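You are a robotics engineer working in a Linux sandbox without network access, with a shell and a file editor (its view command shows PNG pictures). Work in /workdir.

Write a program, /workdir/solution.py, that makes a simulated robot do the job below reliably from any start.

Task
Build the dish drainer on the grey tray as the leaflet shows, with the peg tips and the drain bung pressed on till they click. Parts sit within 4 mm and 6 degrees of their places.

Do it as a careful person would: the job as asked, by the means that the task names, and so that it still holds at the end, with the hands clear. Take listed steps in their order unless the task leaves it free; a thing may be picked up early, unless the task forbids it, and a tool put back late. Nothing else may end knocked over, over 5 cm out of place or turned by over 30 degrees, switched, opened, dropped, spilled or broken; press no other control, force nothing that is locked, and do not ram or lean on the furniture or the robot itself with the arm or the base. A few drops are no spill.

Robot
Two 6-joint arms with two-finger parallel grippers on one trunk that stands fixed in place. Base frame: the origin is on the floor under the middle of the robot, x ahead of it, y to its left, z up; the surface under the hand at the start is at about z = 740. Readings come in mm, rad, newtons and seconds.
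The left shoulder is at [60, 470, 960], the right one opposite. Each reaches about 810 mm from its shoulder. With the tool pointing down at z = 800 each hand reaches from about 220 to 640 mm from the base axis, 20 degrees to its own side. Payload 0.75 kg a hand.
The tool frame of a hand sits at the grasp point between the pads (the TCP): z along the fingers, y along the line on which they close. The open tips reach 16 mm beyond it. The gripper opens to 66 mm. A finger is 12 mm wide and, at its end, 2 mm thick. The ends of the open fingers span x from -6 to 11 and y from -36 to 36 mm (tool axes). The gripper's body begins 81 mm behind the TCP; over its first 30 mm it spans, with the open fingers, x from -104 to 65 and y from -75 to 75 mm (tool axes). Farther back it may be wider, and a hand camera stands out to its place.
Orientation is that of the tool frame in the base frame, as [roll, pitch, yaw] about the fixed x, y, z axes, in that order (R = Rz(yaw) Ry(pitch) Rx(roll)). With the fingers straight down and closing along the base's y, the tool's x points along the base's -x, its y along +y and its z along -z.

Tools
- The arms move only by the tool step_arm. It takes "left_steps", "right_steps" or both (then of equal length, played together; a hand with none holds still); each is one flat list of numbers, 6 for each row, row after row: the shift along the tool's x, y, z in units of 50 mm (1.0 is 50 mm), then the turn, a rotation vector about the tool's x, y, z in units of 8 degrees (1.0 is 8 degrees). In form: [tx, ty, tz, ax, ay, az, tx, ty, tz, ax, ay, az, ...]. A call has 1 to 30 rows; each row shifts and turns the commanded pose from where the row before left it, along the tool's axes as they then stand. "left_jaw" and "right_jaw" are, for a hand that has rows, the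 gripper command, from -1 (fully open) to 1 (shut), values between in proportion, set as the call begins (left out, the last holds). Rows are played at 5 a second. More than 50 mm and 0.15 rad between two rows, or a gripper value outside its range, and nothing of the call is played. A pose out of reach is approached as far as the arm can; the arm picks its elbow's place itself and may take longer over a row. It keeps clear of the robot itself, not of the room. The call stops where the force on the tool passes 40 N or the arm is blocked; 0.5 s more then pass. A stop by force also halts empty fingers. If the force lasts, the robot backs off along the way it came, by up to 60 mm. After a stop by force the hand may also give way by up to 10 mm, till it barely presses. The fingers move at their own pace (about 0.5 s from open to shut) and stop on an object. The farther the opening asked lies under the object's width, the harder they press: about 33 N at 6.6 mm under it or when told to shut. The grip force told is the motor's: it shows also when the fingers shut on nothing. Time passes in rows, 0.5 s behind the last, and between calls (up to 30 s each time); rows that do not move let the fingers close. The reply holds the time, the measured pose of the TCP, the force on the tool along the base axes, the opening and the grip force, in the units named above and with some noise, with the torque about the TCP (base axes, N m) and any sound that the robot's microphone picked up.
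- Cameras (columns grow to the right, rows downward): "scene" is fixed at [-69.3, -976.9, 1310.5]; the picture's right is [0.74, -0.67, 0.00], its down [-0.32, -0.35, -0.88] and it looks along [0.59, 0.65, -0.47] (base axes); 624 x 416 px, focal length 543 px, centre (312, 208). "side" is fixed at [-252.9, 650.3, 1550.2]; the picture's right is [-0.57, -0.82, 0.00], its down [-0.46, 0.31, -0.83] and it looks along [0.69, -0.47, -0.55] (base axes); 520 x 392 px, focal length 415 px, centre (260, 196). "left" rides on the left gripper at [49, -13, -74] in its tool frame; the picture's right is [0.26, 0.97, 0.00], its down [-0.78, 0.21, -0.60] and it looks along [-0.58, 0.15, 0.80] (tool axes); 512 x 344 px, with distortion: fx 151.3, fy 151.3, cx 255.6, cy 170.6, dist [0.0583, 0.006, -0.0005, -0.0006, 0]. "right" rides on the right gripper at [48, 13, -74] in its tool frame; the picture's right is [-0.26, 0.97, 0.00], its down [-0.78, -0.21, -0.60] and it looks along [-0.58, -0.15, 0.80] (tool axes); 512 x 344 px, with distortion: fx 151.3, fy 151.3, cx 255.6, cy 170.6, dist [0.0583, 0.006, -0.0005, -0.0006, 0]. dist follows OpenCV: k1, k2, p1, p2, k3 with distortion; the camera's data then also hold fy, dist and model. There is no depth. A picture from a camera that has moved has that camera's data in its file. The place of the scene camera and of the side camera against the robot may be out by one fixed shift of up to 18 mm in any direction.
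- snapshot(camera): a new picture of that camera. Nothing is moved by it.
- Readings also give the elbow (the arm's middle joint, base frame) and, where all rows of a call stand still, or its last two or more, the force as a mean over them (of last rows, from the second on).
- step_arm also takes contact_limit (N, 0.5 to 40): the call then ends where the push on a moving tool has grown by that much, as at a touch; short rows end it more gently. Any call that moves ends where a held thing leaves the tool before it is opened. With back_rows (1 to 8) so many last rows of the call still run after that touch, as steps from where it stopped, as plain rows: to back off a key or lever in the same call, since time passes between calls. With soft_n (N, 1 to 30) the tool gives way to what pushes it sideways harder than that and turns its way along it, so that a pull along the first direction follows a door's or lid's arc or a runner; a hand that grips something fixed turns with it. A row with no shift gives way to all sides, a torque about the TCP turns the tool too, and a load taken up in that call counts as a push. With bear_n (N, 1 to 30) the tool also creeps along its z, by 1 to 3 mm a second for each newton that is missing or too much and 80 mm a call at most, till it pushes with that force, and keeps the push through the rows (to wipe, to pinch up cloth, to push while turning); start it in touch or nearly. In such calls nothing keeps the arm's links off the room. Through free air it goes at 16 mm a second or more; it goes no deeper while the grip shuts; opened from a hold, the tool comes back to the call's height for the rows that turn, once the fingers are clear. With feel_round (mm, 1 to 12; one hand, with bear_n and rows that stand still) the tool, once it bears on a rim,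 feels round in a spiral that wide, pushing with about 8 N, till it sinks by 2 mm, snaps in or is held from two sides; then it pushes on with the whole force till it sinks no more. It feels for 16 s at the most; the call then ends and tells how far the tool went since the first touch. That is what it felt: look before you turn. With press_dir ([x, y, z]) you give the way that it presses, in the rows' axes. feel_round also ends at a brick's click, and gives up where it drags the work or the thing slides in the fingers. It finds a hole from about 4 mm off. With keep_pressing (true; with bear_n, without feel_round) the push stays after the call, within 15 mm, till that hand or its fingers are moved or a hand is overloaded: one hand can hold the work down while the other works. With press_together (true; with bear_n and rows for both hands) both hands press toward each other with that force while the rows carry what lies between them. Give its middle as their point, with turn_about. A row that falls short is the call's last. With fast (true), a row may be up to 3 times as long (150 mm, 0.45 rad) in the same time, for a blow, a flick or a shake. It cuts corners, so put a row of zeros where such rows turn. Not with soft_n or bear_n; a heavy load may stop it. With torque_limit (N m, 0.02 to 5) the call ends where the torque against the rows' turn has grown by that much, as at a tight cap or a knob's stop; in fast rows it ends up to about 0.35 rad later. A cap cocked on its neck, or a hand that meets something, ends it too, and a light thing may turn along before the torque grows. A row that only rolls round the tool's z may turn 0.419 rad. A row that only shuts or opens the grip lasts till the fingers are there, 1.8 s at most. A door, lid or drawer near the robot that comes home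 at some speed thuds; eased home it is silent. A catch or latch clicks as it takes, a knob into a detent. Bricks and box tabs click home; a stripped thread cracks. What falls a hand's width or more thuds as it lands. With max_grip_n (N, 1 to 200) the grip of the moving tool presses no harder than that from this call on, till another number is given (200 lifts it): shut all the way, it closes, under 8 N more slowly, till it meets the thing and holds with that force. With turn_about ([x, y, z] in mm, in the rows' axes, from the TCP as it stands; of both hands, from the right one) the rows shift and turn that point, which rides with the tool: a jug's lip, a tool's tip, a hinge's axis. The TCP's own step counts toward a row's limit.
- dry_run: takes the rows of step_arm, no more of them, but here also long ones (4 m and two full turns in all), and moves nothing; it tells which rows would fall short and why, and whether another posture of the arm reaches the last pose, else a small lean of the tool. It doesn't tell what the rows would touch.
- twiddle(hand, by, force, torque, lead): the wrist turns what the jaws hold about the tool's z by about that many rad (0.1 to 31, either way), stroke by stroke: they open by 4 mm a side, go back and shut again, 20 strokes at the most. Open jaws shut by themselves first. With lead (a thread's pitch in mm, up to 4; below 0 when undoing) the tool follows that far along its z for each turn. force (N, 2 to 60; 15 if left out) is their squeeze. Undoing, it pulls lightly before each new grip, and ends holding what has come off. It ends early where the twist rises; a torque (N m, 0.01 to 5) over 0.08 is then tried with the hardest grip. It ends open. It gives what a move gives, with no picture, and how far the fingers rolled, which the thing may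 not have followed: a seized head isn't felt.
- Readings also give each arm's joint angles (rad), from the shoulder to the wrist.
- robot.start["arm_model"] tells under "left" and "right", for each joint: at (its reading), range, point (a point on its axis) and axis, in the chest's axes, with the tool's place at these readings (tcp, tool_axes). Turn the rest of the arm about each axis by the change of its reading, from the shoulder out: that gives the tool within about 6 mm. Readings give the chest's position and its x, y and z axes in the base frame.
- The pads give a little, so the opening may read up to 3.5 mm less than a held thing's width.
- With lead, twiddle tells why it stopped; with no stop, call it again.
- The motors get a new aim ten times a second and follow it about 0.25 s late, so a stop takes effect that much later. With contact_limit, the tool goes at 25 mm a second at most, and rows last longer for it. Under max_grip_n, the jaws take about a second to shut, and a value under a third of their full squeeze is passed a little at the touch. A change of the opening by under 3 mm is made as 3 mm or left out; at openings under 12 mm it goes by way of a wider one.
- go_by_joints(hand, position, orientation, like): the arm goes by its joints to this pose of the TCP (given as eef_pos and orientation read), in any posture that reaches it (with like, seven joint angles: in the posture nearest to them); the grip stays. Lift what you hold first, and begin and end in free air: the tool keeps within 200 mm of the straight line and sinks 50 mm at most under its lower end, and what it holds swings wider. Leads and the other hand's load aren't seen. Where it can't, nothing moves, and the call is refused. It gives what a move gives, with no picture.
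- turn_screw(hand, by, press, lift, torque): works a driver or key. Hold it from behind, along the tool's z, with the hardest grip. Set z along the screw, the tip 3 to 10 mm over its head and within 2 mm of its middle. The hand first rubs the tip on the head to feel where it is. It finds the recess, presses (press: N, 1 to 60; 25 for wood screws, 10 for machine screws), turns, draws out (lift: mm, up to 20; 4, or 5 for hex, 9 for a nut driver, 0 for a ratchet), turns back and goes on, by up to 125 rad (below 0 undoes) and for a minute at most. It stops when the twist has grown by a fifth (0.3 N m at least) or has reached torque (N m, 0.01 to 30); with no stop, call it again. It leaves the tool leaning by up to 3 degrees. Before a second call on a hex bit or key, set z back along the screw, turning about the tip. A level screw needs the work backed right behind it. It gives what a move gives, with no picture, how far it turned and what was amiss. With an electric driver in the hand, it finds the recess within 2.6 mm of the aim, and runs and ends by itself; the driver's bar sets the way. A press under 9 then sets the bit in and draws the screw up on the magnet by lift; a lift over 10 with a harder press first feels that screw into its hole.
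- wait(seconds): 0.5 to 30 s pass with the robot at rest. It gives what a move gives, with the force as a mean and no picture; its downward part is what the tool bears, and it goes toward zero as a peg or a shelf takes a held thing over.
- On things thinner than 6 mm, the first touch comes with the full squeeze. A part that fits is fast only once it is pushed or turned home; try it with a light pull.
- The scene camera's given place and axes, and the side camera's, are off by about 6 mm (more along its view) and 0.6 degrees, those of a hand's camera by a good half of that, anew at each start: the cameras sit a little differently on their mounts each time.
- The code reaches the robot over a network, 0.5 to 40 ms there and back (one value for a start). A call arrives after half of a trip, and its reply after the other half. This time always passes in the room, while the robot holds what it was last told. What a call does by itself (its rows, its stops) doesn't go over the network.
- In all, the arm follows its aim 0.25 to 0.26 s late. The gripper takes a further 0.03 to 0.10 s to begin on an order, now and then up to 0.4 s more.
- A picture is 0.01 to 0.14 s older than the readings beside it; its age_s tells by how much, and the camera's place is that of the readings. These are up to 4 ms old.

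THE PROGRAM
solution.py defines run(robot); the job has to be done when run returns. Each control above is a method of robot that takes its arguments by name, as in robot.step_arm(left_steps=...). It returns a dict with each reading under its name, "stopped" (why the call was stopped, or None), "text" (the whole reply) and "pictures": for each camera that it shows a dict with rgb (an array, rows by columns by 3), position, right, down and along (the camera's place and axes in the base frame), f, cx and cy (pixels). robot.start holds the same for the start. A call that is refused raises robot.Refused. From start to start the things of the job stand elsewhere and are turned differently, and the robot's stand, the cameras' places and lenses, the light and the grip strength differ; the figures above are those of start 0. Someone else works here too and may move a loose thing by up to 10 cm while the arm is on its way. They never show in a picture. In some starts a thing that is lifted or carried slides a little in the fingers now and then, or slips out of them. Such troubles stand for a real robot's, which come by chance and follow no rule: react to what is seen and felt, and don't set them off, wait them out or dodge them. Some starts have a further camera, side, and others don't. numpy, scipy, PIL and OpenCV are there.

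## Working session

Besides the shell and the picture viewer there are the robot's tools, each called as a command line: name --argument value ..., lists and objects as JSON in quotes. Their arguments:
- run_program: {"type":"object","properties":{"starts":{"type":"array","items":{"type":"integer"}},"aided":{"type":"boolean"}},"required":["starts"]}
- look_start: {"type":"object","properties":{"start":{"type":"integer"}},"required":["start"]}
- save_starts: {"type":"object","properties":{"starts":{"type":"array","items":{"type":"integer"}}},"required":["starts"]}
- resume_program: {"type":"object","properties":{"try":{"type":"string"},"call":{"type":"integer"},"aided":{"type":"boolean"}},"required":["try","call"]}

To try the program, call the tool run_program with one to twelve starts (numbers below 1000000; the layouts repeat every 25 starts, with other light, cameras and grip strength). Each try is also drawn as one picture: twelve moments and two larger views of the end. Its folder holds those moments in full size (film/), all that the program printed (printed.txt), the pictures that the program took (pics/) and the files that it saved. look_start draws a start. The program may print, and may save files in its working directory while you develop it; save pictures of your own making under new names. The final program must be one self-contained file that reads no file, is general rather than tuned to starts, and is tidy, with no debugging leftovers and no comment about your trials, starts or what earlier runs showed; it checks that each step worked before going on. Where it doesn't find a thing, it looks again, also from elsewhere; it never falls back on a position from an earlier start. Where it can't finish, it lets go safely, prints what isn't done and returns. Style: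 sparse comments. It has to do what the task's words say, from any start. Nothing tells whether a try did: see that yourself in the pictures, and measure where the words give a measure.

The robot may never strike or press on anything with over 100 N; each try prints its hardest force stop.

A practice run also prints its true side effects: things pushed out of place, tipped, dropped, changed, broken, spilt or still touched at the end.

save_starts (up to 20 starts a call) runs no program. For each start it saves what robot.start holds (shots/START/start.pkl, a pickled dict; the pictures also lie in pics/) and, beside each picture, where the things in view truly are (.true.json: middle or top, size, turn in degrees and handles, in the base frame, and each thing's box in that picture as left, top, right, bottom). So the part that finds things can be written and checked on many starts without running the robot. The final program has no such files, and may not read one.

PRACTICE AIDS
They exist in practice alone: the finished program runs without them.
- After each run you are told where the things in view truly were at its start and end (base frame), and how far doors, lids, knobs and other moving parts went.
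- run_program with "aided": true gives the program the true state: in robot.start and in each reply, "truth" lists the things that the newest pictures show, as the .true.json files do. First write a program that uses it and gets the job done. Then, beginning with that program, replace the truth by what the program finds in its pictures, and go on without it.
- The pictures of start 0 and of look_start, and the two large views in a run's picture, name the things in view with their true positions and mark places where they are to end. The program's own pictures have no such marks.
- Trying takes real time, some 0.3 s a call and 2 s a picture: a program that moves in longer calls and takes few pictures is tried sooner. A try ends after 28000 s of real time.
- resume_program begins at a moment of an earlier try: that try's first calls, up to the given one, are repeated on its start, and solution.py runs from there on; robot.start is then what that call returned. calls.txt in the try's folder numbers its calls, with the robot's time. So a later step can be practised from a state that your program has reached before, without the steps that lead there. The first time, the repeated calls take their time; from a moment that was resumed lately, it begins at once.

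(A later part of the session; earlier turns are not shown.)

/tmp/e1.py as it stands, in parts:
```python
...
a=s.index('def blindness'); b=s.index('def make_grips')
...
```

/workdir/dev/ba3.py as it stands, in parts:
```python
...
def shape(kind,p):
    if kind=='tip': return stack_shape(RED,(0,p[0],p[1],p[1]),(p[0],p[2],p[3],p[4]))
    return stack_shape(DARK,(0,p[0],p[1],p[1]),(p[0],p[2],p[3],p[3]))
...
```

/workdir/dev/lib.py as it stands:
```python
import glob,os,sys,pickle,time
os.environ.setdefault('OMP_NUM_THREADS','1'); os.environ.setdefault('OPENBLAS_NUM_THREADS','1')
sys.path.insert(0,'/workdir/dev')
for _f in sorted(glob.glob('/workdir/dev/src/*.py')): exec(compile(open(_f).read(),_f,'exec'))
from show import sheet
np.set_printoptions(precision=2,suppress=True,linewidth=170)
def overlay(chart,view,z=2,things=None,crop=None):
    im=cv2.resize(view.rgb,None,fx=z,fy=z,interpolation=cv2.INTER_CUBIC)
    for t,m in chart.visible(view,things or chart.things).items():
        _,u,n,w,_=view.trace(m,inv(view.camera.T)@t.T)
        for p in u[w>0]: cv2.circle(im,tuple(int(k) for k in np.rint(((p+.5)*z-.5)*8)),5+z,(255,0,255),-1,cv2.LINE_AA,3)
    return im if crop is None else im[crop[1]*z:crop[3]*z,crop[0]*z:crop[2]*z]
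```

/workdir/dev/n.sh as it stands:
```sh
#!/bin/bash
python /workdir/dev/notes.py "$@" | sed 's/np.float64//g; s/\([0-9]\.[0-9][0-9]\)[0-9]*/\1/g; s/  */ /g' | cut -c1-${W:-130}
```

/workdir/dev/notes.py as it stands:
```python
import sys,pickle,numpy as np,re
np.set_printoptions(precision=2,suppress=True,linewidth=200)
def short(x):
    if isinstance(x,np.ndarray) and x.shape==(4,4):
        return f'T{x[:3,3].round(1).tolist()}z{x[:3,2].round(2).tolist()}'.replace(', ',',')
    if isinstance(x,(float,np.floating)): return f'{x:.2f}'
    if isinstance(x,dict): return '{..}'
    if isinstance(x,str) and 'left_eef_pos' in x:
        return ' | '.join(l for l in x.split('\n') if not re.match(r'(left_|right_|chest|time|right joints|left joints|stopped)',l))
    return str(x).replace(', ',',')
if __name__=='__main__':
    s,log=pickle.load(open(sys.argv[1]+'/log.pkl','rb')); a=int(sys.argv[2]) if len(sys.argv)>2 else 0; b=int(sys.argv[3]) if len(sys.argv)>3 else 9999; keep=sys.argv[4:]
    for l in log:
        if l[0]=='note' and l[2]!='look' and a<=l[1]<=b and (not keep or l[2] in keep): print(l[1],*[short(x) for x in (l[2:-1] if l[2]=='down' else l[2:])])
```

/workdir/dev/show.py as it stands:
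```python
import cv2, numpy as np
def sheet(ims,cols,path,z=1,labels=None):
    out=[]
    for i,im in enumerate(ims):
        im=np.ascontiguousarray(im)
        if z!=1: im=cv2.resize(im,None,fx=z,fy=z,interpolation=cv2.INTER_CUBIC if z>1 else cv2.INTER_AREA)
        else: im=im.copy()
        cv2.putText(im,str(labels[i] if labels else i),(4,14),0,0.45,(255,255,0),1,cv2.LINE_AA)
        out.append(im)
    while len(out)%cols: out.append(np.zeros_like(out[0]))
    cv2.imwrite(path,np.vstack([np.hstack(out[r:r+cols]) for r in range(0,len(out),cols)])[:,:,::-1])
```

run_program --starts '[176,178,182,183,185,186,188,193,194,196,198,199]'

```text
start 176: the program ran to its end; ended at 1700 s after 1364 calls; force stops 0; side effects: none; picture: runs/017_start176/film.png
truly, at the start (base frame, mm): drainer tray middle [476.0, -207.0, 761.0], turned -10.0 degrees; hoop rail middle [474.0, -383.0, 761.0], turned 2.0 degrees; hoop rail middle [476.0, -438.0, 761.0], turned 2.0 degrees; peg rail middle [478.0, -496.0, 762.0], turned 2.0 degrees; plate hoop middle [536.0, 220.0, 800.0], turned -88.0 degrees; plate hoop middle [538.0, 186.0, 800.0], turned -88.0 degrees; plate hoop middle [539.0, 152.0, 800.0], turned -88.0 degrees; plate hoop middle [540.0, 118.0, 800.0], turned -88.0 degrees; plate hoop middle [542.0, 84.0, 800.0], turned -88.0 degrees; plate hoop middle [543.0, 51.0, 800.0], turned -88.0 degrees; glass peg middle [411.0, 195.0, 813.0], turned -88.0 degrees; glass peg middle [414.0, 131.0, 813.0], turned -88.0 degrees; glass peg middle [416.0, 66.0, 813.0], turned -88.0 degrees; cutlery cup middle [642.0, -564.0, 786.0], turned 158.0 degrees; lift out strainer middle [326.0, -565.0, 795.0], turned -159.0 degrees; peg tip middle [345.0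, 232.0, 759.0], turned -129.0 degrees
truly, at the end (base frame, mm): drainer tray middle [476.0, -205.0, 761.0], turned -10.0 degrees; hoop rail middle [427.0, -273.0, 766.0], turned -10.0 degrees; hoop rail middle [443.0, -178.0, 766.0], turned -10.0 degrees; peg rail middle [489.0, -126.0, 767.0], turned -10.0 degrees; plate hoop middle [352.0, -210.0, 801.0], turned -10.0 degrees; plate hoop middle [384.0, -217.0, 801.0], turned 170.0 degrees; plate hoop middle [418.0, -222.0, 801.0], turned 170.0 degrees; plate hoop middle [451.0, -229.0, 801.0], turned 170.0 degrees; plate hoop middle [485.0, -234.0, 801.0], turned 171.0 degrees; plate hoop middle [518.0, -241.0, 801.0], turned 170.0 degrees; glass peg middle [406.0, -112.0, 814.0], turned -176.0 degrees; glass peg middle [489.0, -127.0, 814.0], turned -145.0 degrees; glass peg middle [574.0, -141.0, 814.0], turned -143.0 degrees; cutlery cup middle [582.0, -281.0, 791.0], turned -168.0 degrees; lift out strainer middle [582.0, -281.0, 804.0], turned 121.0 degrees; peg tip middle [406.0, -112.0, 870.0], turned -55.0 degrees
done 18 setbacks 4 calls 1364 cpu 294 wall 3106

start 178: the program ran to its end; ended at 1230 s after 877 calls; force stops 0; side effects: none; picture: runs/017_start178/film.png
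truly, at the start (base frame, mm): drainer tray middle [470.0, -260.0, 761.0], turned -90.0 degrees; hoop rail middle [470.0, -465.0, 761.0], turned 0.0 degrees; hoop rail middle [470.0, -521.0, 761.0], turned 0.0 degrees; peg rail middle [507.0, -582.0, 762.0], turned -8.0 degrees; plate hoop middle [556.0, 135.0, 800.0], turned -90.0 degrees; plate hoop middle [556.0, 101.0, 800.0], turned -90.0 degrees; plate hoop middle [556.0, 67.0, 800.0], turned -90.0 degrees; plate hoop middle [556.0, 33.0, 800.0], turned -90.0 degrees; plate hoop middle [556.0, -1.0, 800.0], turned -90.0 degrees; plate hoop middle [556.0, -35.0, 800.0], turned -90.0 degrees; glass peg middle [430.0, 115.0, 813.0], turned -90.0 degrees; glass peg middle [430.0, 50.0, 813.0], turned -90.0 degrees; glass peg middle [430.0, -15.0, 813.0], turned -90.0 degrees; cutlery cup middle [604.0, -665.0, 786.0], turned -123.0 degrees; lift out strainer middle [369.0, -673.0, 795.0], turned -138.0 degrees; peg tip middle [290.0, -125.0, 749.0], turned -84.0 degrees
truly, at the end (base frame, mm): drainer tray middle [468.0, -260.0, 761.0], turned -90.0 degrees; hoop rail middle [392.0, -223.0, 766.0], turned 90.0 degrees; hoop rail middle [488.0, -224.0, 766.0], turned 90.0 degrees; peg rail middle [548.0, -261.0, 767.0], turned -90.0 degrees; plate hoop middle [440.0, -308.0, 801.0], turned 90.0 degrees; plate hoop middle [440.0, -274.0, 801.0], turned 90.0 degrees; plate hoop middle [440.0, -240.0, 801.0], turned 90.0 degrees; plate hoop middle [440.0, -207.0, 801.0], turned -90.0 degrees; plate hoop middle [441.0, -172.0, 801.0], turned -90.0 degrees; plate hoop middle [441.0, -141.0, 801.0], turned -90.0 degrees; glass peg middle [548.0, -346.0, 814.0], turned -46.0 degrees; glass peg middle [549.0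, -261.0, 814.0], turned -76.0 degrees; glass peg middle [549.0, -176.0, 814.0], turned -102.0 degrees; cutlery cup middle [409.0, -376.0, 791.0], turned -152.0 degrees; lift out strainer middle [410.0, -376.0, 804.0], turned -94.0 degrees; peg tip middle [549.0, -176.0, 870.0], turned 135.0 degrees
done 18 setbacks 1 calls 877 cpu 220 wall 2153

start 182: the program ran to its end; ended at 1264 s after 850 calls; force stops 0; side effects: none; picture: runs/017_start182/film.png
truly, at the start (base frame, mm): drainer tray middle [470.0, -260.0, 761.0], turned -90.0 degrees; hoop rail middle [516.0, -471.0, 761.0], turned 176.0 degrees; hoop rail middle [470.0, -521.0, 761.0], turned 0.0 degrees; peg rail middle [470.0, -579.0, 762.0], turned 0.0 degrees; plate hoop middle [556.0, 135.0, 800.0], turned -90.0 degrees; plate hoop middle [556.0, 101.0, 800.0], turned -90.0 degrees; plate hoop middle [556.0, 67.0, 800.0], turned -90.0 degrees; plate hoop middle [556.0, 33.0, 800.0], turned -90.0 degrees; plate hoop middle [556.0, -1.0, 800.0], turned -90.0 degrees; plate hoop middle [556.0, -35.0, 800.0], turned -90.0 degrees; glass peg middle [430.0, 115.0, 813.0], turned -90.0 degrees; glass peg middle [430.0, 50.0, 813.0], turned -90.0 degrees; glass peg middle [430.0, -15.0, 813.0], turned -90.0 degrees; cutlery cup middle [656.0, -667.0, 781.0], turned 138.0 degrees; lift out strainer middle [470.0, -655.0, 795.0], turned -90.0 degrees; peg tip middle [347.0, -72.0, 759.0], turned 89.0 degrees
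truly, at the end (base frame, mm): drainer tray middle [468.0, -261.0, 761.0], turned -90.0 degrees; hoop rail middle [391.0, -224.0, 766.0], turned -90.0 degrees; hoop rail middle [487.0, -226.0, 766.0], turned 90.0 degrees; peg rail middle [547.0, -262.0, 767.0], turned 90.0 degrees; plate hoop middle [439.0, -308.0, 801.0], turned 89.0 degrees; plate hoop middle [439.0, -275.0, 801.0], turned 89.0 degrees; plate hoop middle [439.0, -241.0, 801.0], turned 89.0 degrees; plate hoop middle [439.0, -208.0, 801.0], turned -90.0 degrees; plate hoop middle [440.0, -174.0, 801.0], turned -91.0 degrees; plate hoop middle [440.0, -142.0, 801.0], turned -91.0 degrees; glass peg middle [546.0, -348.0, 814.0], turned -61.0 degrees; glass peg middle [547.0, -262.0, 814.0], turned -73.0 degrees; glass peg middle [548.0, -177.0, 814.0], turned -116.0 degrees; cutlery cup middle [408.0, -380.0, 791.0], turned -86.0 degrees; lift out strainer middle [408.0, -380.0, 804.0], turned -45.0 degrees; peg tip middle [546.0, -348.0, 870.0], turned -180.0 degrees
done 18 setbacks 1 calls 850 cpu 282 wall 2361

start 183: the program ran to its end; ended at 1289 s after 914 calls; force stops 0; side effects: none; picture: runs/017_start183/film.png
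truly, at the start (base frame, mm): drainer tray middle [470.0, -160.0, 761.0], turned -90.0 degrees; hoop rail middle [470.0, -365.0, 761.0], turned 0.0 degrees; hoop rail middle [470.0, -421.0, 761.0], turned 0.0 degrees; peg rail middle [470.0, -479.0, 762.0], turned 0.0 degrees; plate hoop middle [556.0, 235.0, 800.0], turned -90.0 degrees; plate hoop middle [556.0, 201.0, 800.0], turned -90.0 degrees; plate hoop middle [556.0, 167.0, 800.0], turned -90.0 degrees; plate hoop middle [556.0, 133.0, 800.0], turned -90.0 degrees; plate hoop middle [556.0, 99.0, 800.0], turned -90.0 degrees; plate hoop middle [556.0, 65.0, 800.0], turned -90.0 degrees; glass peg middle [430.0, 215.0, 813.0], turned -90.0 degrees; glass peg middle [430.0, 150.0, 813.0], turned -90.0 degrees; glass peg middle [430.0, 85.0, 813.0], turned -90.0 degrees; cutlery cup middle [657.0, -552.0, 781.0], turned -114.0 degrees; lift out strainer middle [470.0, -555.0, 795.0], turned -90.0 degrees; peg tip middle [380.0, 54.0, 759.0], turned -158.0 degrees
truly, at the end (base frame, mm): drainer tray middle [463.0, -163.0, 761.0], turned -89.0 degrees; hoop rail middle [386.0, -127.0, 766.0], turned -89.0 degrees; hoop rail middle [482.0, -126.0, 766.0], turned -89.0 degrees; peg rail middle [543.0, -162.0, 767.0], turned -89.0 degrees; plate hoop middle [435.0, -211.0, 801.0], turned -89.0 degrees; plate hoop middle [435.0, -178.0, 801.0], turned 91.0 degrees; plate hoop middle [434.0, -143.0, 801.0], turned 91.0 degrees; plate hoop middle [434.0, -109.0, 801.0], turned -89.0 degrees; plate hoop middle [434.0, -76.0, 801.0], turned -89.0 degrees; plate hoop middle [433.0, -42.0, 801.0], turned -89.0 degrees; glass peg middle [544.0, -247.0, 814.0], turned 134.0 degrees; glass peg middle [543.0,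 -162.0, 814.0], turned -72.0 degrees; glass peg middle [542.0, -77.0, 814.0], turned -72.0 degrees; cutlery cup middle [406.0, -281.0, 791.0], turned -23.0 degrees; lift out strainer middle [406.0, -281.0, 804.0], turned -46.0 degrees; peg tip middle [542.0, -77.0, 870.0], turned -134.0 degrees
done 18 setbacks 1 calls 914 cpu 236 wall 2265

start 185: the program ran to its end; ended at 1310 s after 910 calls; force stops 1, the hardest at 45 N; side effects: none; picture: runs/017_start185/film.png
truly, at the start (base frame, mm): drainer tray middle [477.0, -266.0, 761.0], turned -90.0 degrees; hoop rail middle [276.0, -279.0, 751.0], turned 87.0 degrees; hoop rail middle [504.0, -535.0, 761.0], turned 177.0 degrees; peg rail middle [478.0, -585.0, 762.0], turned 0.0 degrees; plate hoop middle [561.0, 129.0, 800.0], turned -90.0 degrees; plate hoop middle [561.0, 95.0, 800.0], turned -90.0 degrees; plate hoop middle [562.0, 61.0, 800.0], turned -90.0 degrees; plate hoop middle [562.0, 27.0, 800.0], turned -90.0 degrees; plate hoop middle [562.0, -7.0, 800.0], turned -90.0 degrees; plate hoop middle [562.0, -41.0, 800.0], turned -90.0 degrees; glass peg middle [435.0, 109.0, 813.0], turned -90.0 degrees; glass peg middle [436.0, 44.0, 813.0], turned -90.0 degrees; glass peg middle [436.0, -21.0, 813.0], turned -90.0 degrees; cutlery cup middle [640.0, -666.0, 786.0], turned -71.0 degrees; lift out strainer middle [410.0, -662.0, 795.0], turned -3.0 degrees; peg tip middle [317.0, -72.0, 759.0], turned 167.0 degrees
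truly, at the end (base frame, mm): drainer tray middle [471.0, -262.0, 761.0], turned -90.0 degrees; hoop rail middle [394.0, -226.0, 766.0], turned 90.0 degrees; hoop rail middle [490.0, -225.0, 766.0], turned -90.0 degrees; peg rail middle [550.0, -262.0, 767.0], turned 90.0 degrees; plate hoop middle [442.0, -311.0, 801.0], turned 91.0 degrees; plate hoop middle [442.0, -279.0, 801.0], turned 91.0 degrees; plate hoop middle [442.0, -243.0, 801.0], turned 91.0 degrees; plate hoop middle [442.0, -209.0, 801.0], turned -90.0 degrees; plate hoop middle [442.0, -177.0, 801.0], turned -89.0 degrees; plate hoop middle [441.0, -141.0, 801.0], turned -89.0 degrees; glass peg middle [551.0, -347.0, 814.0], turned -59.0 degrees; glass peg middle [551.0, -261.0, 814.0], turned -76.0 degrees; glass peg middle [550.0, -176.0, 814.0], turned -90.0 degrees; cutlery cup middle [413.0, -379.0, 791.0], turned 49.0 degrees; lift out strainer middle [414.0, -379.0, 804.0], turned 43.0 degrees; peg tip middle [550.0, -176.0, 870.0], turned 98.0 degrees
done 18 setbacks 2 calls 910 cpu 281 wall 2496

start 186: the program ran to its end; ended at 1444 s after 1003 calls; force stops 0; side effects: none; picture: runs/017_start186/film.png
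truly, at the start (base frame, mm): drainer tray middle [530.0, -156.0, 761.0], turned 179.0 degrees; hoop rail middle [546.0, -320.0, 761.0], turned 2.0 degrees; hoop rail middle [548.0, -376.0, 761.0], turned 2.0 degrees; peg rail middle [550.0, -434.0, 762.0], turned 2.0 degrees; plate hoop middle [609.0, 282.0, 800.0], turned -88.0 degrees; plate hoop middle [610.0, 249.0, 800.0], turned -88.0 degrees; plate hoop middle [612.0, 215.0, 800.0], turned -88.0 degrees; plate hoop middle [613.0, 181.0, 800.0], turned -88.0 degrees; plate hoop middle [614.0, 147.0, 800.0], turned -88.0 degrees; plate hoop middle [616.0, 113.0, 800.0], turned -88.0 degrees; glass peg middle [484.0, 258.0, 813.0], turned -88.0 degrees; glass peg middle [486.0, 193.0, 813.0], turned -88.0 degrees; glass peg middle [489.0, 128.0, 813.0], turned -88.0 degrees; cutlery cup middle [593.0, -523.0, 786.0], turned 22.0 degrees; lift out strainer middle [399.0, -510.0, 795.0], turned 106.0 degrees; peg tip middle [373.0, 10.0, 759.0], turned 17.0 degrees
truly, at the end (base frame, mm): drainer tray middle [529.0, -156.0, 761.0], turned 179.0 degrees; hoop rail middle [563.0, -178.0, 766.0], turned -1.0 degrees; hoop rail middle [566.0, -82.0, 766.0], turned -1.0 degrees; peg rail middle [526.0, -237.0, 767.0], turned -1.0 degrees; plate hoop middle [480.0, -127.0, 801.0], turned 178.0 degrees; plate hoop middle [513.0, -129.0, 801.0], turned -2.0 degrees; plate hoop middle [548.0, -129.0, 801.0], turned -1.0 degrees; plate hoop middle [582.0, -130.0, 801.0], turned -2.0 degrees; plate hoop middle [616.0, -130.0, 801.0], turned -2.0 degrees; plate hoop middle [647.0, -131.0, 801.0], turned 179.0 degrees; glass peg middle [441.0, -235.0, 814.0], turned 163.0 degrees; glass peg middle [526.0, -236.0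, 814.0], turned 13.0 degrees; glass peg middle [611.0, -238.0, 814.0], turned 152.0 degrees; cutlery cup middle [410.0, -95.0, 791.0], turned 62.0 degrees; lift out strainer middle [410.0, -95.0, 804.0], turned 165.0 degrees; peg tip middle [611.0, -238.0, 870.0], turned -13.0 degrees
done 18 setbacks 0 calls 1003 cpu 262 wall 2495

start 188: the program ran to its end; ended at 1519 s after 1060 calls; force stops 0; side effects: none; picture: runs/017_start188/film.png
truly, at the start (base frame, mm): drainer tray middle [440.0, -194.0, 761.0], turned 1.0 degrees; hoop rail middle [470.0, -365.0, 761.0], turned 0.0 degrees; hoop rail middle [281.0, -523.0, 751.0], turned -90.0 degrees; peg rail middle [470.0, -479.0, 762.0], turned 0.0 degrees; plate hoop middle [556.0, 235.0, 800.0], turned -90.0 degrees; plate hoop middle [556.0, 201.0, 800.0], turned -90.0 degrees; plate hoop middle [556.0, 167.0, 800.0], turned -90.0 degrees; plate hoop middle [556.0, 133.0, 800.0], turned -90.0 degrees; plate hoop middle [556.0, 99.0, 800.0], turned -90.0 degrees; plate hoop middle [556.0, 65.0, 800.0], turned -90.0 degrees; glass peg middle [430.0, 215.0, 813.0], turned -90.0 degrees; glass peg middle [430.0, 150.0, 813.0], turned -90.0 degrees; glass peg middle [430.0, 85.0, 813.0], turned -90.0 degrees; cutlery cup middle [613.0, -545.0, 786.0], turned -97.0 degrees; lift out strainer middle [470.0, -555.0, 795.0], turned -90.0 degrees; peg tip middle [316.0, 147.0, 759.0], turned 10.0 degrees
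truly, at the end (base frame, mm): drainer tray middle [439.0, -192.0, 761.0], turned 1.0 degrees; hoop rail middle [405.0, -268.0, 766.0], turned 1.0 degrees; hoop rail middle [403.0, -173.0, 766.0], turned 1.0 degrees; peg rail middle [437.0, -112.0, 767.0], turned 1.0 degrees; plate hoop middle [320.0, -222.0, 801.0], turned 1.0 degrees; plate hoop middle [353.0, -221.0, 801.0], turned 1.0 degrees; plate hoop middle [388.0, -221.0, 801.0], turned 1.0 degrees; plate hoop middle [420.0, -220.0, 801.0], turned 1.0 degrees; plate hoop middle [456.0, -220.0, 801.0], turned 1.0 degrees; plate hoop middle [489.0, -219.0, 801.0], turned 1.0 degrees; glass peg middle [353.0, -113.0, 814.0], turned -58.0 degrees; glass peg middle [437.0, -111.0, 814.0], turned -180.0 degrees; glass peg middle [522.0, -109.0, 814.0], turned -132.0 degrees; cutlery cup middle [559.0, -246.0, 791.0], turned -80.0 degrees; lift out strainer middle [559.0, -245.0, 804.0], turned -88.0 degrees; peg tip middle [353.0, -113.0, 870.0], turned 129.0 degrees
done 18 setbacks 0 calls 1060 cpu 270 wall 2560

start 193: the program ran to its end; ended at 2374 s after 992 calls; force stops 0; side effects: none; picture: runs/017_start193/film.png
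truly, at the start (base frame, mm): drainer tray middle [437.0, -250.0, 761.0], turned 89.0 degrees; hoop rail middle [470.0, -465.0, 761.0], turned 0.0 degrees; hoop rail middle [470.0, -521.0, 761.0], turned 0.0 degrees; peg rail middle [470.0, -579.0, 762.0], turned 0.0 degrees; plate hoop middle [556.0, 135.0, 800.0], turned -90.0 degrees; plate hoop middle [556.0, 101.0, 800.0], turned -90.0 degrees; plate hoop middle [556.0, 67.0, 800.0], turned -90.0 degrees; plate hoop middle [556.0, 33.0, 800.0], turned -90.0 degrees; plate hoop middle [556.0, -1.0, 800.0], turned -90.0 degrees; plate hoop middle [556.0, -35.0, 800.0], turned -90.0 degrees; glass peg middle [430.0, 115.0, 813.0], turned -90.0 degrees; glass peg middle [430.0, 50.0, 813.0], turned -90.0 degrees; glass peg middle [430.0, -15.0, 813.0], turned -90.0 degrees; cutlery cup middle [601.0, -659.0, 786.0], turned 77.0 degrees; lift out strainer middle [381.0, -640.0, 795.0], turned -154.0 degrees; peg tip middle [293.0, 89.0, 749.0], turned 90.0 degrees
truly, at the end (base frame, mm): drainer tray middle [436.0, -252.0, 761.0], turned 89.0 degrees; hoop rail middle [415.0, -287.0, 766.0], turned 89.0 degrees; hoop rail middle [511.0, -288.0, 766.0], turned 89.0 degrees; peg rail middle [355.0, -251.0, 767.0], turned 89.0 degrees; plate hoop middle [461.0, -373.0, 801.0], turned 90.0 degrees; plate hoop middle [462.0, -339.0, 801.0], turned 89.0 degrees; plate hoop middle [462.0, -304.0, 801.0], turned 89.0 degrees; plate hoop middle [462.0, -271.0, 801.0], turned -91.0 degrees; plate hoop middle [463.0, -237.0, 801.0], turned -91.0 degrees; plate hoop middle [463.0, -203.0, 801.0], turned -91.0 degrees; glass peg middle [355.0, -337.0, 814.0], turned -15.0 degrees; glass peg middle [356.0, -252.0,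 814.0], turned -59.0 degrees; glass peg middle [356.0, -167.0, 814.0], turned -43.0 degrees; cutlery cup middle [601.0, -659.0, 786.0], turned 77.0 degrees; lift out strainer middle [381.0, -640.0, 795.0], turned -154.0 degrees; peg tip middle [356.0, -167.0, 870.0], turned 119.0 degrees
stopped early
done 14 setbacks 9 calls 992 cpu 1061 wall 3633

start 194: the program ran to its end; ended at 1312 s after 956 calls; force stops 0; side effects: none; picture: runs/017_start194/film.png
truly, at the start (base frame, mm): drainer tray middle [465.0, -61.0, 761.0], turned 3.0 degrees; hoop rail middle [470.0, -315.0, 761.0], turned 0.0 degrees; hoop rail middle [397.0, -249.0, 761.0], turned 180.0 degrees; peg rail middle [470.0, -429.0, 762.0], turned 0.0 degrees; plate hoop middle [556.0, 285.0, 800.0], turned -90.0 degrees; plate hoop middle [556.0, 251.0, 800.0], turned -90.0 degrees; plate hoop middle [556.0, 217.0, 800.0], turned -90.0 degrees; plate hoop middle [556.0, 183.0, 800.0], turned -90.0 degrees; plate hoop middle [556.0, 149.0, 800.0], turned -90.0 degrees; plate hoop middle [556.0, 115.0, 800.0], turned -90.0 degrees; glass peg middle [430.0, 265.0, 813.0], turned -90.0 degrees; glass peg middle [430.0, 200.0, 813.0], turned -90.0 degrees; glass peg middle [430.0, 135.0, 813.0], turned -90.0 degrees; cutlery cup middle [319.0, -498.0, 786.0], turned 56.0 degrees; lift out strainer middle [502.0, -491.0, 795.0], turned -166.0 degrees; peg tip middle [325.0, 262.0, 759.0], turned 52.0 degrees
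truly, at the end (base frame, mm): drainer tray middle [430.0, -88.0, 761.0], turned -14.0 degrees; hoop rail middle [400.0, -60.0, 766.0], turned 166.0 degrees; hoop rail middle [377.0, -153.0, 766.0], turned 166.0 degrees; peg rail middle [449.0, -10.0, 767.0], turned 166.0 degrees; plate hoop middle [303.0, -85.0, 801.0], turned 166.0 degrees; plate hoop middle [341.0, -94.0, 801.0], turned 166.0 degrees; plate hoop middle [371.0, -102.0, 801.0], turned 166.0 degrees; plate hoop middle [405.0, -110.0, 801.0], turned -14.0 degrees; plate hoop middle [437.0, -119.0, 801.0], turned -14.0 degrees; plate hoop middle [470.0, -127.0, 801.0], turned -14.0 degrees; glass peg middle [366.0, 10.0, 814.0], turned -179.0 degrees; glass peg middle [449.0, -10.0, 814.0], turned -164.0 degrees; glass peg middle [532.0, -31.0, 814.0], turned -160.0 degrees; cutlery cup middle [529.0, -173.0, 791.0], turned -138.0 degrees; lift out strainer middle [530.0, -173.0, 804.0], turned -121.0 degrees; peg tip middle [366.0, 10.0, 870.0], turned -102.0 degrees
done 18 setbacks 1 calls 956 cpu 230 wall 2364

start 196: the program ran to its end; ended at 1547 s after 1019 calls; force stops 0; side effects: none; picture: runs/017_start196/film.png
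truly, at the start (base frame, mm): drainer tray middle [473.0, -158.0, 761.0], turned -91.0 degrees; hoop rail middle [471.0, -363.0, 761.0], turned -1.0 degrees; hoop rail middle [293.0, -325.0, 751.0], turned -90.0 degrees; peg rail middle [469.0, -477.0, 762.0], turned -1.0 degrees; plate hoop middle [564.0, 235.0, 800.0], turned -91.0 degrees; plate hoop middle [564.0, 202.0, 800.0], turned -91.0 degrees; plate hoop middle [564.0, 168.0, 800.0], turned -91.0 degrees; plate hoop middle [563.0, 134.0, 800.0], turned -91.0 degrees; plate hoop middle [563.0, 100.0, 800.0], turned -91.0 degrees; plate hoop middle [562.0, 66.0, 800.0], turned -91.0 degrees; glass peg middle [438.0, 217.0, 813.0], turned -91.0 degrees; glass peg middle [437.0, 152.0, 813.0], turned -91.0 degrees; glass peg middle [437.0, 87.0, 813.0], turned -91.0 degrees; cutlery cup middle [653.0, -562.0, 782.0], turned -51.0 degrees; lift out strainer middle [312.0, -564.0, 795.0], turned -17.0 degrees; peg tip middle [328.0, 169.0, 759.0], turned 51.0 degrees
truly, at the end (base frame, mm): drainer tray middle [465.0, -158.0, 761.0], turned -90.0 degrees; hoop rail middle [484.0, -121.0, 766.0], turned -90.0 degrees; hoop rail middle [388.0, -121.0, 766.0], turned -90.0 degrees; peg rail middle [544.0, -158.0, 767.0], turned -90.0 degrees; plate hoop middle [435.0, -206.0, 801.0], turned 90.0 degrees; plate hoop middle [437.0, -174.0, 801.0], turned 90.0 degrees; plate hoop middle [436.0, -137.0, 801.0], turned 90.0 degrees; plate hoop middle [437.0, -104.0, 801.0], turned -90.0 degrees; plate hoop middle [436.0, -67.0, 801.0], turned 90.0 degrees; plate hoop middle [437.0, -36.0, 801.0], turned -90.0 degrees; glass peg middle [544.0, -242.0, 814.0], turned 119.0 degrees; glass peg middle [544.0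, -158.0, 814.0], turned -91.0 degrees; glass peg middle [544.0, -73.0, 814.0], turned -104.0 degrees; cutlery cup middle [405.0, -275.0, 791.0], turned 102.0 degrees; lift out strainer middle [404.0, -275.0, 804.0], turned 28.0 degrees; peg tip middle [544.0, -242.0, 870.0], turned 1.0 degrees
done 18 setbacks 2 calls 1019 cpu 378 wall 2647

start 198: the program ran to its end; ended at 1290 s after 904 calls; force stops 0; side effects: none; picture: runs/017_start198/film.png
truly, at the start (base frame, mm): drainer tray middle [513.0, -181.0, 761.0], turned 90.0 degrees; hoop rail middle [520.0, -365.0, 761.0], turned 0.0 degrees; hoop rail middle [520.0, -421.0, 761.0], turned 0.0 degrees; peg rail middle [520.0, -479.0, 762.0], turned 0.0 degrees; plate hoop middle [606.0, 235.0, 800.0], turned -90.0 degrees; plate hoop middle [606.0, 201.0, 800.0], turned -90.0 degrees; plate hoop middle [606.0, 167.0, 800.0], turned -90.0 degrees; plate hoop middle [606.0, 133.0, 800.0], turned -90.0 degrees; plate hoop middle [606.0, 99.0, 800.0], turned -90.0 degrees; plate hoop middle [606.0, 65.0, 800.0], turned -90.0 degrees; glass peg middle [480.0, 215.0, 813.0], turned -90.0 degrees; glass peg middle [480.0, 150.0, 813.0], turned -90.0 degrees; glass peg middle [480.0, 85.0, 813.0], turned -90.0 degrees; cutlery cup middle [620.0, -555.0, 786.0], turned -90.0 degrees; lift out strainer middle [419.0, -558.0, 795.0], turned 76.0 degrees; peg tip middle [412.0, 31.0, 759.0], turned -91.0 degrees
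truly, at the end (base frame, mm): drainer tray middle [513.0, -180.0, 761.0], turned 90.0 degrees; hoop rail middle [492.0, -215.0, 766.0], turned 90.0 degrees; hoop rail middle [588.0, -216.0, 766.0], turned -90.0 degrees; peg rail middle [433.0, -180.0, 767.0], turned 90.0 degrees; plate hoop middle [539.0, -300.0, 801.0], turned 90.0 degrees; plate hoop middle [540.0, -266.0, 801.0], turned 90.0 degrees; plate hoop middle [540.0, -232.0, 801.0], turned 90.0 degrees; plate hoop middle [540.0, -199.0, 801.0], turned 90.0 degrees; plate hoop middle [540.0, -164.0, 801.0], turned 90.0 degrees; plate hoop middle [541.0, -131.0, 801.0], turned 90.0 degrees; glass peg middle [434.0, -265.0, 814.0], turned 178.0 degrees; glass peg middle [433.0, -180.0, 814.0], turned -165.0 degrees; glass peg middle [434.0, -95.0, 814.0], turned -146.0 degrees; cutlery cup middle [571.0, -62.0, 791.0], turned -46.0 degrees; lift out strainer middle [572.0, -61.0, 804.0], turned 60.0 degrees; peg tip middle [433.0, -180.0, 870.0], turned 1.0 degrees
done 18 setbacks 0 calls 904 cpu 222 wall 2190

start 199: the program ran to its end; ended at 1120 s after 811 calls; force stops 1, the hardest at 48 N; side effects: none; picture: runs/017_start199/film.png
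truly, at the start (base frame, mm): drainer tray middle [463.0, -260.0, 761.0], turned -90.0 degrees; hoop rail middle [462.0, -465.0, 761.0], turned 0.0 degrees; hoop rail middle [277.0, -604.0, 751.0], turned -89.0 degrees; peg rail middle [462.0, -579.0, 762.0], turned 0.0 degrees; plate hoop middle [550.0, 134.0, 800.0], turned -90.0 degrees; plate hoop middle [550.0, 100.0, 800.0], turned -90.0 degrees; plate hoop middle [550.0, 66.0, 800.0], turned -90.0 degrees; plate hoop middle [549.0, 32.0, 800.0], turned -90.0 degrees; plate hoop middle [549.0, -2.0, 800.0], turned -90.0 degrees; plate hoop middle [549.0, -36.0, 800.0], turned -90.0 degrees; glass peg middle [424.0, 115.0, 813.0], turned -90.0 degrees; glass peg middle [423.0, 50.0, 813.0], turned -90.0 degrees; glass peg middle [423.0, -15.0, 813.0], turned -90.0 degrees; cutlery cup middle [582.0, -670.0, 786.0], turned 7.0 degrees; lift out strainer middle [370.0, -656.0, 795.0], turned 133.0 degrees; peg tip middle [334.0, -12.0, 759.0], turned 81.0 degrees
truly, at the end (base frame, mm): drainer tray middle [460.0, -263.0, 761.0], turned -90.0 degrees; hoop rail middle [385.0, -227.0, 766.0], turned 90.0 degrees; hoop rail middle [480.0, -227.0, 766.0], turned 90.0 degrees; peg rail middle [540.0, -264.0, 767.0], turned 90.0 degrees; plate hoop middle [433.0, -311.0, 801.0], turned 90.0 degrees; plate hoop middle [433.0, -277.0, 801.0], turned 90.0 degrees; plate hoop middle [433.0, -243.0, 801.0], turned 90.0 degrees; plate hoop middle [432.0, -210.0, 801.0], turned -90.0 degrees; plate hoop middle [433.0, -175.0, 801.0], turned -90.0 degrees; plate hoop middle [433.0, -142.0, 801.0], turned -90.0 degrees; glass peg middle [539.0, -350.0, 814.0], turned -45.0 degrees; glass peg middle [540.0, -264.0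, 814.0], turned -77.0 degrees; glass peg middle [540.0, -179.0, 814.0], turned -102.0 degrees; cutlery cup middle [403.0, -380.0, 791.0], turned -23.0 degrees; lift out strainer middle [403.0, -379.0, 804.0], turned 177.0 degrees; peg tip middle [540.0, -264.0, 870.0], turned 60.0 degrees
done 18 setbacks 0 calls 811 cpu 195 wall 1999
```

```bash
cd /workdir; for r in runs/017_*; do echo == $r; bash dev/n.sh $r 0 3000 setback rechecked inspected | cut -c1-150; done; bash dev/n.sh runs/017_start193 640 3000 plan setback find released
```

```text
== runs/017_start176
251 rechecked hoop [ 0.02 -0.24 0.06] 0.93 2
968 setback the bung did not click
993 setback the grip missed the bung
1070 setback the bung did not click
1172 setback the bung is held badly
1359 inspected [(1.05),(1.08),(1.02),(0.62),(1.12),(0.63),(0.88),(1.06),(0.61),(1.05),(0.92),(1.15),(0.99),(1.05),(1.05),(1.15),(1
== runs/017_start178
722 setback the bung is not where it was
872 inspected [(1.08),(1.0),(1.03),(0.66),(1.03),(1.07),(1.1),(1.13),(1.1),(0.96),(1.07),(1.07),(1.03),(1.02),(0.99),(1.24),(0.96)
== runs/017_start182
612 setback the tip slipped out
845 inspected [(0.98),(0.93),(1.0),(0.67),(0.94),(0.91),(0.91),(0.63),(0.52),(0.84),(0.95),(0.95),(0.89),(0.94),(0.93),(1.07),(0.8
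== runs/017_start183
769 setback the bung is not where it was
909 inspected [(1.04),(1.01),(1.02),(0.94),(0.98),(1.11),(1.1),(1.11),(1.12),(0.94),(0.98),(1.09),(0.99),(0.99),(0.97),(1.27),(1.0
== runs/017_start185
636 setback the peg is not where it was
776 setback the bung did not click
905 inspected [(1.03),(0.98),(1.0),(0.79),(0.56),(0.7),(1.0),(0.46),(0.94),(0.87),(1.0),(1.03),(0.91),(0.95),(0.96),(1.14),(0.94),
== runs/017_start186
998 inspected [(0.91),(0.97),(0.91),(0.55),(0.98),(0.97),(0.98),(0.93),(0.89),(1.1),(1.02),(0.76),(0.94),(0.61),(1.01),0.0,(0.92),
== runs/017_start188
1047 inspected [(1.03),(1.01),(1.04),(1.11),(1.17),(0.38),(0.94),(0.26),(1.01),(1.02),(1.0),(1.06),(1.0),(1.08),(1.09),(1.21),(0.9
1051 rechecked hoop [-0.11 -0.06 -0.12] 1.01 2
1055 rechecked hoop [-0.05 0.03 0.03] 0.97 2
== runs/017_start193
659 setback no tip can be brought there
725 setback no tip can be brought there
790 setback the tip is not where it was
804 setback the tip is not where it was
869 setback no tip can be brought there
888 setback the tip is not where it was
908 setback no tip can be brought there
924 setback no tip can be brought there
992 setback no tip can be brought there
== runs/017_start194
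811 setback the bung did not click
947 inspected [(1.01),(0.92),(1.04),(1.1),(1.1),(1.03),(0.77),(0.45),(0.39),(0.97),(0.97),(1.18),(0.92),(1.0),(1.04),(1.12),(0.93)
951 rechecked hoop [-0.17 -0.2 0.27] 0.88 2
== runs/017_start196
257 setback the hoop slipped out
280 setback the grip missed the hoop
1014 inspected [(1.04),(1.05),(1.08),(0.88),(0.8),(1.13),(1.14),(0.58),(1.14),(0.93),(1.14),(1.11),(0.97),(1.02),(1.05),(1.28),(1.
== runs/017_start198
899 inspected [(1.07),(1.05),(0.64),(0.99),(1.02),(1.03),(0.96),(0.98),(1.0),(1.03),(0.82),(0.82),(1.06),(0.86),(1.05),(1.14),(0.9
== runs/017_start199
806 inspected [(1.15),(1.03),(1.08),(0.93),(1.11),(1.11),(1.14),(1.08),(1.13),(0.94),(1.17),(1.15),(1.09),(1.07),(1.05),(1.21),(0.
659 released tip [-0.02 -0.02 0.02] 0.92 41.25 True
659 setback no tip can be brought there
667 find tip 23 0.50 T[254.5,220.2,751.3]z[1.0,-0.01,0.08] 3
671 find tip 23 0.55 T[251.3,234.0,750.8]z[0.97,0.04,0.25] 2
671 find tip 23 0.48 T[277.6,236.7,750.7]z[-1.0,0.01,-0.05] 5
675 find tip 23 0.49 T[265.3,222.3,757.5]z[-0.92,-0.02,-0.4] 2
675 find tip 23 0.54 T[265.0,223.0,757.4]z[-0.92,-0.03,-0.4] 7
679 find tip 23 0.48 T[276.1,225.9,753.4]z[-1.0,0.01,-0.04] 2
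713 find tip 23 0.59 T[535.4,-123.4,759.5]z[0.68,0.18,0.71] 25
717 find tip 23 0.44 T[526.7,-133.0,790.2]z[0.9,0.02,0.43] 2
717 find tip 23 0.42 T[526.6,-132.9,790.2]z[0.9,0.02,0.43] 27
721 find tip 23 0.64 T[525.2,-135.3,790.2]z[0.9,0.01,0.43] 2
721 find tip 23 0.36 T[278.2,-333.6,751.8]z[-0.97,0.23,0.02] 29
725 find tip 23 0.48 T[315.3,-320.4,767.9]z[-0.87,-0.0,-0.49] 2
725 setback no tip can be brought there
733 find tip 23 0.46 T[332.7,-371.0,772.3]z[-0.87,0.0,-0.49] 3
737 find tip 23 0.36 T[334.4,-369.9,772.3]z[-0.87,-0.0,-0.49] 2
737 find tip 23 0.43 T[332.9,-369.7,772.3]z[-0.87,0.0,-0.49] 5
741 find tip 23 0.46 T[328.1,-373.9,762.6]z[1.0,-0.0,0.0] 2
741 find tip 23 0.40 T[314.2,-174.4,752.4]z[0.95,-0.21,0.25] 7
745 find tip 23 0.44 T[336.6,-167.3,769.6]z[-0.86,-0.04,-0.51] 2
780 find tip 23 0.46 T[257.1,-801.3,751.9]z[1.0,-0.01,0.01] 25
784 find tip 23 0.41 T[257.6,-768.2,750.9]z[1.0,-0.01,0.04] 2
784 find tip 23 0.42 T[258.8,115.7,742.8]z[-0.0,0.0,1.0] 27
788 find tip 23 0.69 T[267.0,133.1,755.6]z[-0.96,0.02,-0.27] 2
788 plan tip {..}
790 setback the tip is not where it was
798 find tip 23 0.63 T[254.9,283.8,752.6]z[0.97,0.03,0.23] 3
802 find tip 23 0.66 T[250.9,283.5,752.4]z[0.97,0.03,0.24] 2
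802 plan tip {..}
804 setback the tip is not where it was
812 find tip 23 0.62 T[254.9,283.7,752.5]z[0.97,0.02,0.24] 3
816 find tip 23 0.61 T[251.5,279.5,751.2]z[0.96,0.06,0.27] 2
816 find tip 23 0.60 T[265.0,274.7,757.3]z[-0.92,0.0,-0.39] 5
820 find tip 23 0.66 T[264.6,249.3,757.1]z[-0.9,-0.02,-0.43] 2
820 find tip 23 0.68 T[264.4,245.5,757.2]z[-0.9,-0.02,-0.43] 7
824 find tip 23 0.61 T[264.7,222.1,757.2]z[-0.9,-0.01,-0.43] 2
857 find tip 23 0.64 T[391.5,-293.1,789.4]z[0.97,0.03,0.24] 25
861 find tip 23 0.62 T[414.7,-258.1,770.7]z[-0.96,0.06,-0.27] 2
861 find tip 23 0.57 T[414.8,-257.1,770.7]z[-0.96,0.05,-0.27] 27
865 find tip 23 0.55 T[415.6,-256.3,770.7]z[-0.96,0.05,-0.27] 2
865 find tip 23 0.48 T[512.7,-163.4,795.2]z[-0.83,0.25,-0.5] 29
869 find tip 23 0.40 T[530.8,-205.0,764.1]z[0.84,-0.0,0.55] 2
869 setback no tip can be brought there
877 find tip 23 1.09 T[643.6,-333.4,770.5]z[-0.6,0.02,-0.8] 3
881 find tip 23 0.51 T[687.6,-320.7,762.4]z[-0.96,0.17,-0.21] 2
881 find tip 23 0.60 T[531.8,-118.2,767.7]z[0.97,0.06,0.24] 5
885 find tip 23 0.69 T[525.6,-129.7,790.7]z[0.96,0.01,0.27] 2
885 plan tip {..}
888 setback the tip is not where it was
896 find tip 23 0.77 T[532.3,-254.9,762.6]z[0.96,0.04,0.29] 3
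900 find tip 23 0.61 T[549.8,-297.7,793.0]z[-0.96,0.04,-0.26] 2
900 find tip 23 0.60 T[656.6,-268.3,749.6]z[0.71,-0.07,0.71] 5
904 find tip 23 0.63 T[670.3,-256.2,752.0]z[0.93,-0.15,0.32] 2
904 find tip 23 0.56 T[670.0,-254.5,751.7]z[0.93,-0.15,0.33] 7
908 find tip 23 0.67 T[670.6,-255.2,751.6]z[0.93,-0.14,0.33] 2
908 setback no tip can be brought there
916 find tip 23 0.78 T[540.0,-298.6,791.8]z[0.98,-0.01,-0.22] 3
920 find tip 23 0.57 T[528.9,-342.9,788.6]z[0.96,0.04,0.26] 2
920 find tip 23 0.52 T[533.4,-122.5,761.1]z[0.97,0.07,0.24] 5
924 find tip 23 0.72 T[512.1,-110.0,761.0]z[0.02,1.0,0.04] 2
924 setback no tip can be brought there
932 find tip 23 0.71 T[541.6,-206.9,775.6]z[-0.67,-0.1,-0.74] 3
936 find tip 23 0.52 T[532.5,-249.7,761.0]z[0.88,-0.0,0.48] 2
936 find tip 23 0.64 T[466.9,12.1,783.6]z[0.7,-0.51,0.5] 5
941 find tip 23 0.24 T[430.2,41.9,784.0]z[-0.94,-0.19,0.27] 2
941 find tip 23 0.73 T[424.6,-176.3,791.7]z[0.27,0.96,-0.04] 7
946 find tip 23 0.48 T[416.6,-195.4,792.3]z[-0.97,0.06,-0.25] 2
980 find tip 23 0.50 T[412.4,-124.8,762.8]z[0.25,-0.97,0.02] 25
984 find tip 23 0.46 T[466.2,-133.9,795.3]z[-0.7,0.51,-0.5] 2
984 find tip 23 0.58 T[321.2,-378.2,753.7]z[-1.0,0.01,-0.03] 27
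988 find tip 23 0.51 T[349.0,-395.1,762.7]z[-0.0,-0.97,0.25] 2
988 find tip 23 0.48 T[349.9,-395.1,762.7]z[-0.0,-0.97,0.25] 29
992 find tip 23 0.57 T[350.9,-396.9,762.7]z[-0.0,-0.97,0.25] 2
992 setback no tip can be brought there
```

View /workdir/runs/017_start193/film.png

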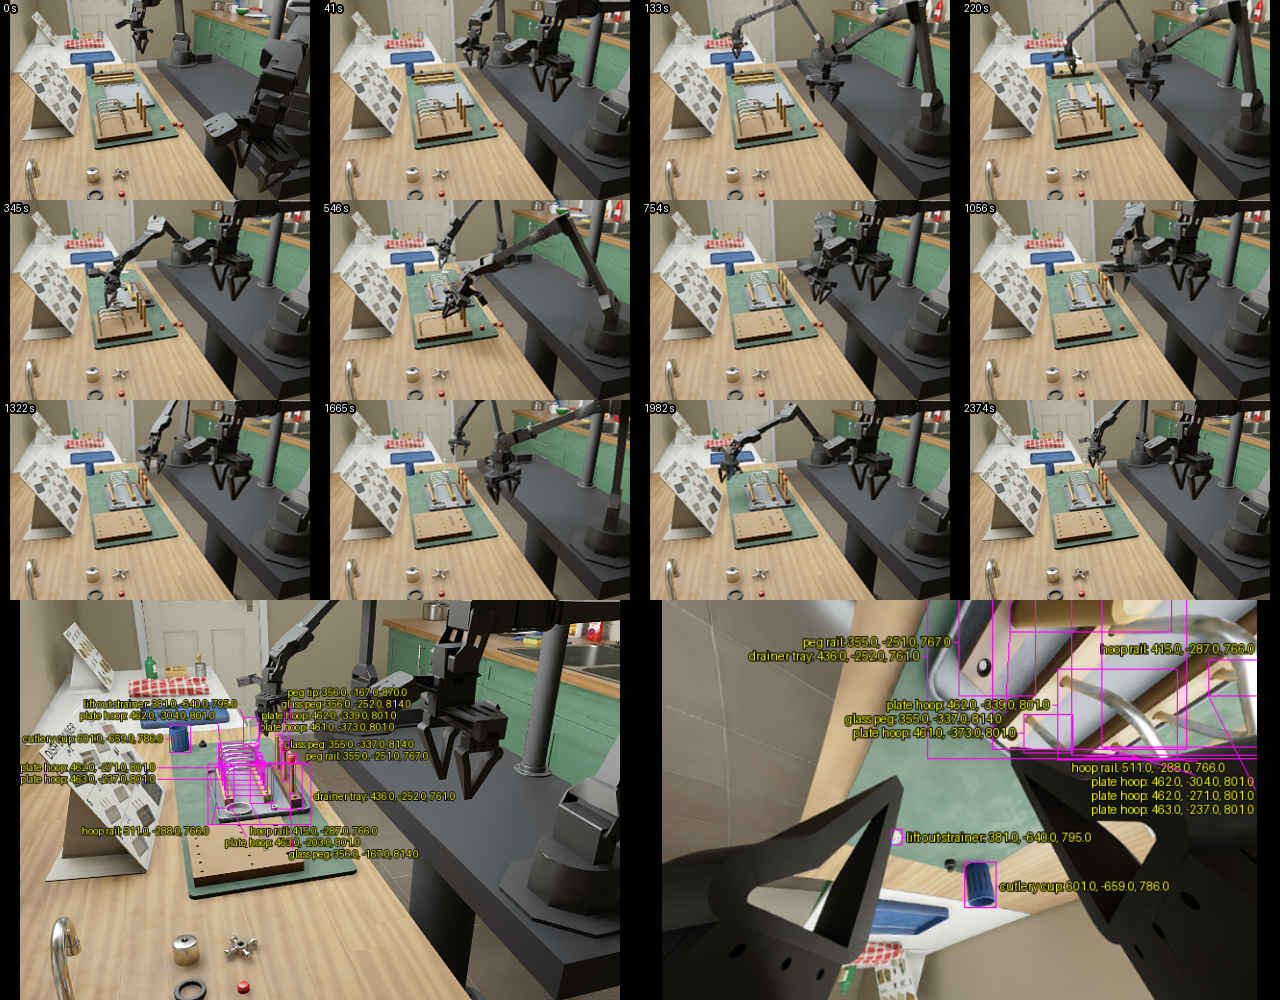

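```bash
cd /workdir; bash dev/n.sh runs/017_start193 0 660 find | grep tip;  bash dev/n.sh runs/017_start193 520 660 plan released setback; python - <<'E'
import sys; sys.path.insert(0,'dev')
from lib import *
F=sorted(glob.glob('runs/017_start193/film/*.png')); ims=[cv2.imread(f)[...,::-1] for f in F]; print(ims[0].shape,F)
h,w=ims[0].shape[:2]
sheet([cv2.resize(i[int(h*.45):int(h*.85),int(w*.4):int(w*.8)],None,fx=2.4,fy=2.4,interpolation=cv2.INTER_CUBIC) for i in [ims[k] for k in (0,2,4,5,6,7)]],3,'dev/v/a.png')
E
```

```text
39 find tip 21 1.06 T[363.8,118.2,753.1]z[-0.0,0.0,1.0] 16
43 find tip 21 1.03 T[363.3,118.2,753.1]z[0.0,0.0,1.0] 2
43 find tip 22 1.04 T[297.8,86.4,743.1]z[0.0,-0.0,1.0] 16
47 find tip 22 0.99 T[297.6,86.1,743.9]z[-0.01,0.01,1.0] 2
47 find tip 23 0.75 T[280.3,97.0,754.0]z[-0.44,0.9,-0.01] 16
51 find tip 23 1.03 T[279.9,96.8,753.9]z[-0.39,0.92,-0.0] 2
566 find tip 23 0.52 T[417.6,141.0,770.2]z[-0.68,0.19,-0.71] 3
570 find tip 23 0.31 T[394.6,178.1,754.1]z[0.13,0.98,-0.13] 2
570 find tip 23 0.38 T[276.1,234.9,752.6]z[-0.97,-0.24,0.0] 5
574 find tip 23 0.42 T[250.8,221.4,751.6]z[0.96,0.06,0.28] 2
574 find tip 23 0.41 T[250.7,221.8,751.6]z[0.96,0.05,0.28] 7
578 find tip 23 0.48 T[264.3,210.8,756.8]z[-0.9,-0.02,-0.43] 2
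611 find tip 23 0.41 T[264.4,209.5,756.8]z[-0.9,-0.03,-0.43] 25
615 find tip 23 0.42 T[255.0,254.5,751.4]z[0.97,0.02,0.25] 2
615 find tip 23 0.40 T[254.4,238.7,750.5]z[0.99,-0.01,0.1] 27
619 find tip 23 0.53 T[252.9,239.1,750.5]z[0.99,-0.01,0.11] 2
619 find tip 23 0.35 T[276.9,226.3,752.6]z[-1.0,0.01,-0.08] 29
623 find tip 23 0.45 T[253.8,221.4,751.4]z[1.0,-0.01,0.08] 2
521 released peg [ 0.09 0.04 -0.04] 0.98 73.85 False
521 plan tip {..}
559 released tip [-0. 0.02 -0.07] 1.00 53.34 True
623 plan tip {..}
659 released tip [-0.02 -0.02 0.02] 0.92 41.25 True
659 setback no tip can be brought there
(400, 640, 3) ['runs/017_start193/film/00_0s.png', 'runs/017_start193/film/01_41s.png', 'runs/017_start193/film/02_133s.png', 'runs/017_start193/film/03_220s.png', 'runs/017_start193/film/04_345s.png', 'runs/017_start193/film/05_546s.png', 'runs/017_start193/film/06_754s.png', 'runs/017_start193/film/07_1056s.png', 'runs/017_start193/film/08_1322s.png', 'runs/017_start193/film/09_1665s.png', 'runs/017_start193/film/10_1982s.png', 'runs/017_start193/film/11_2374s.png']
```

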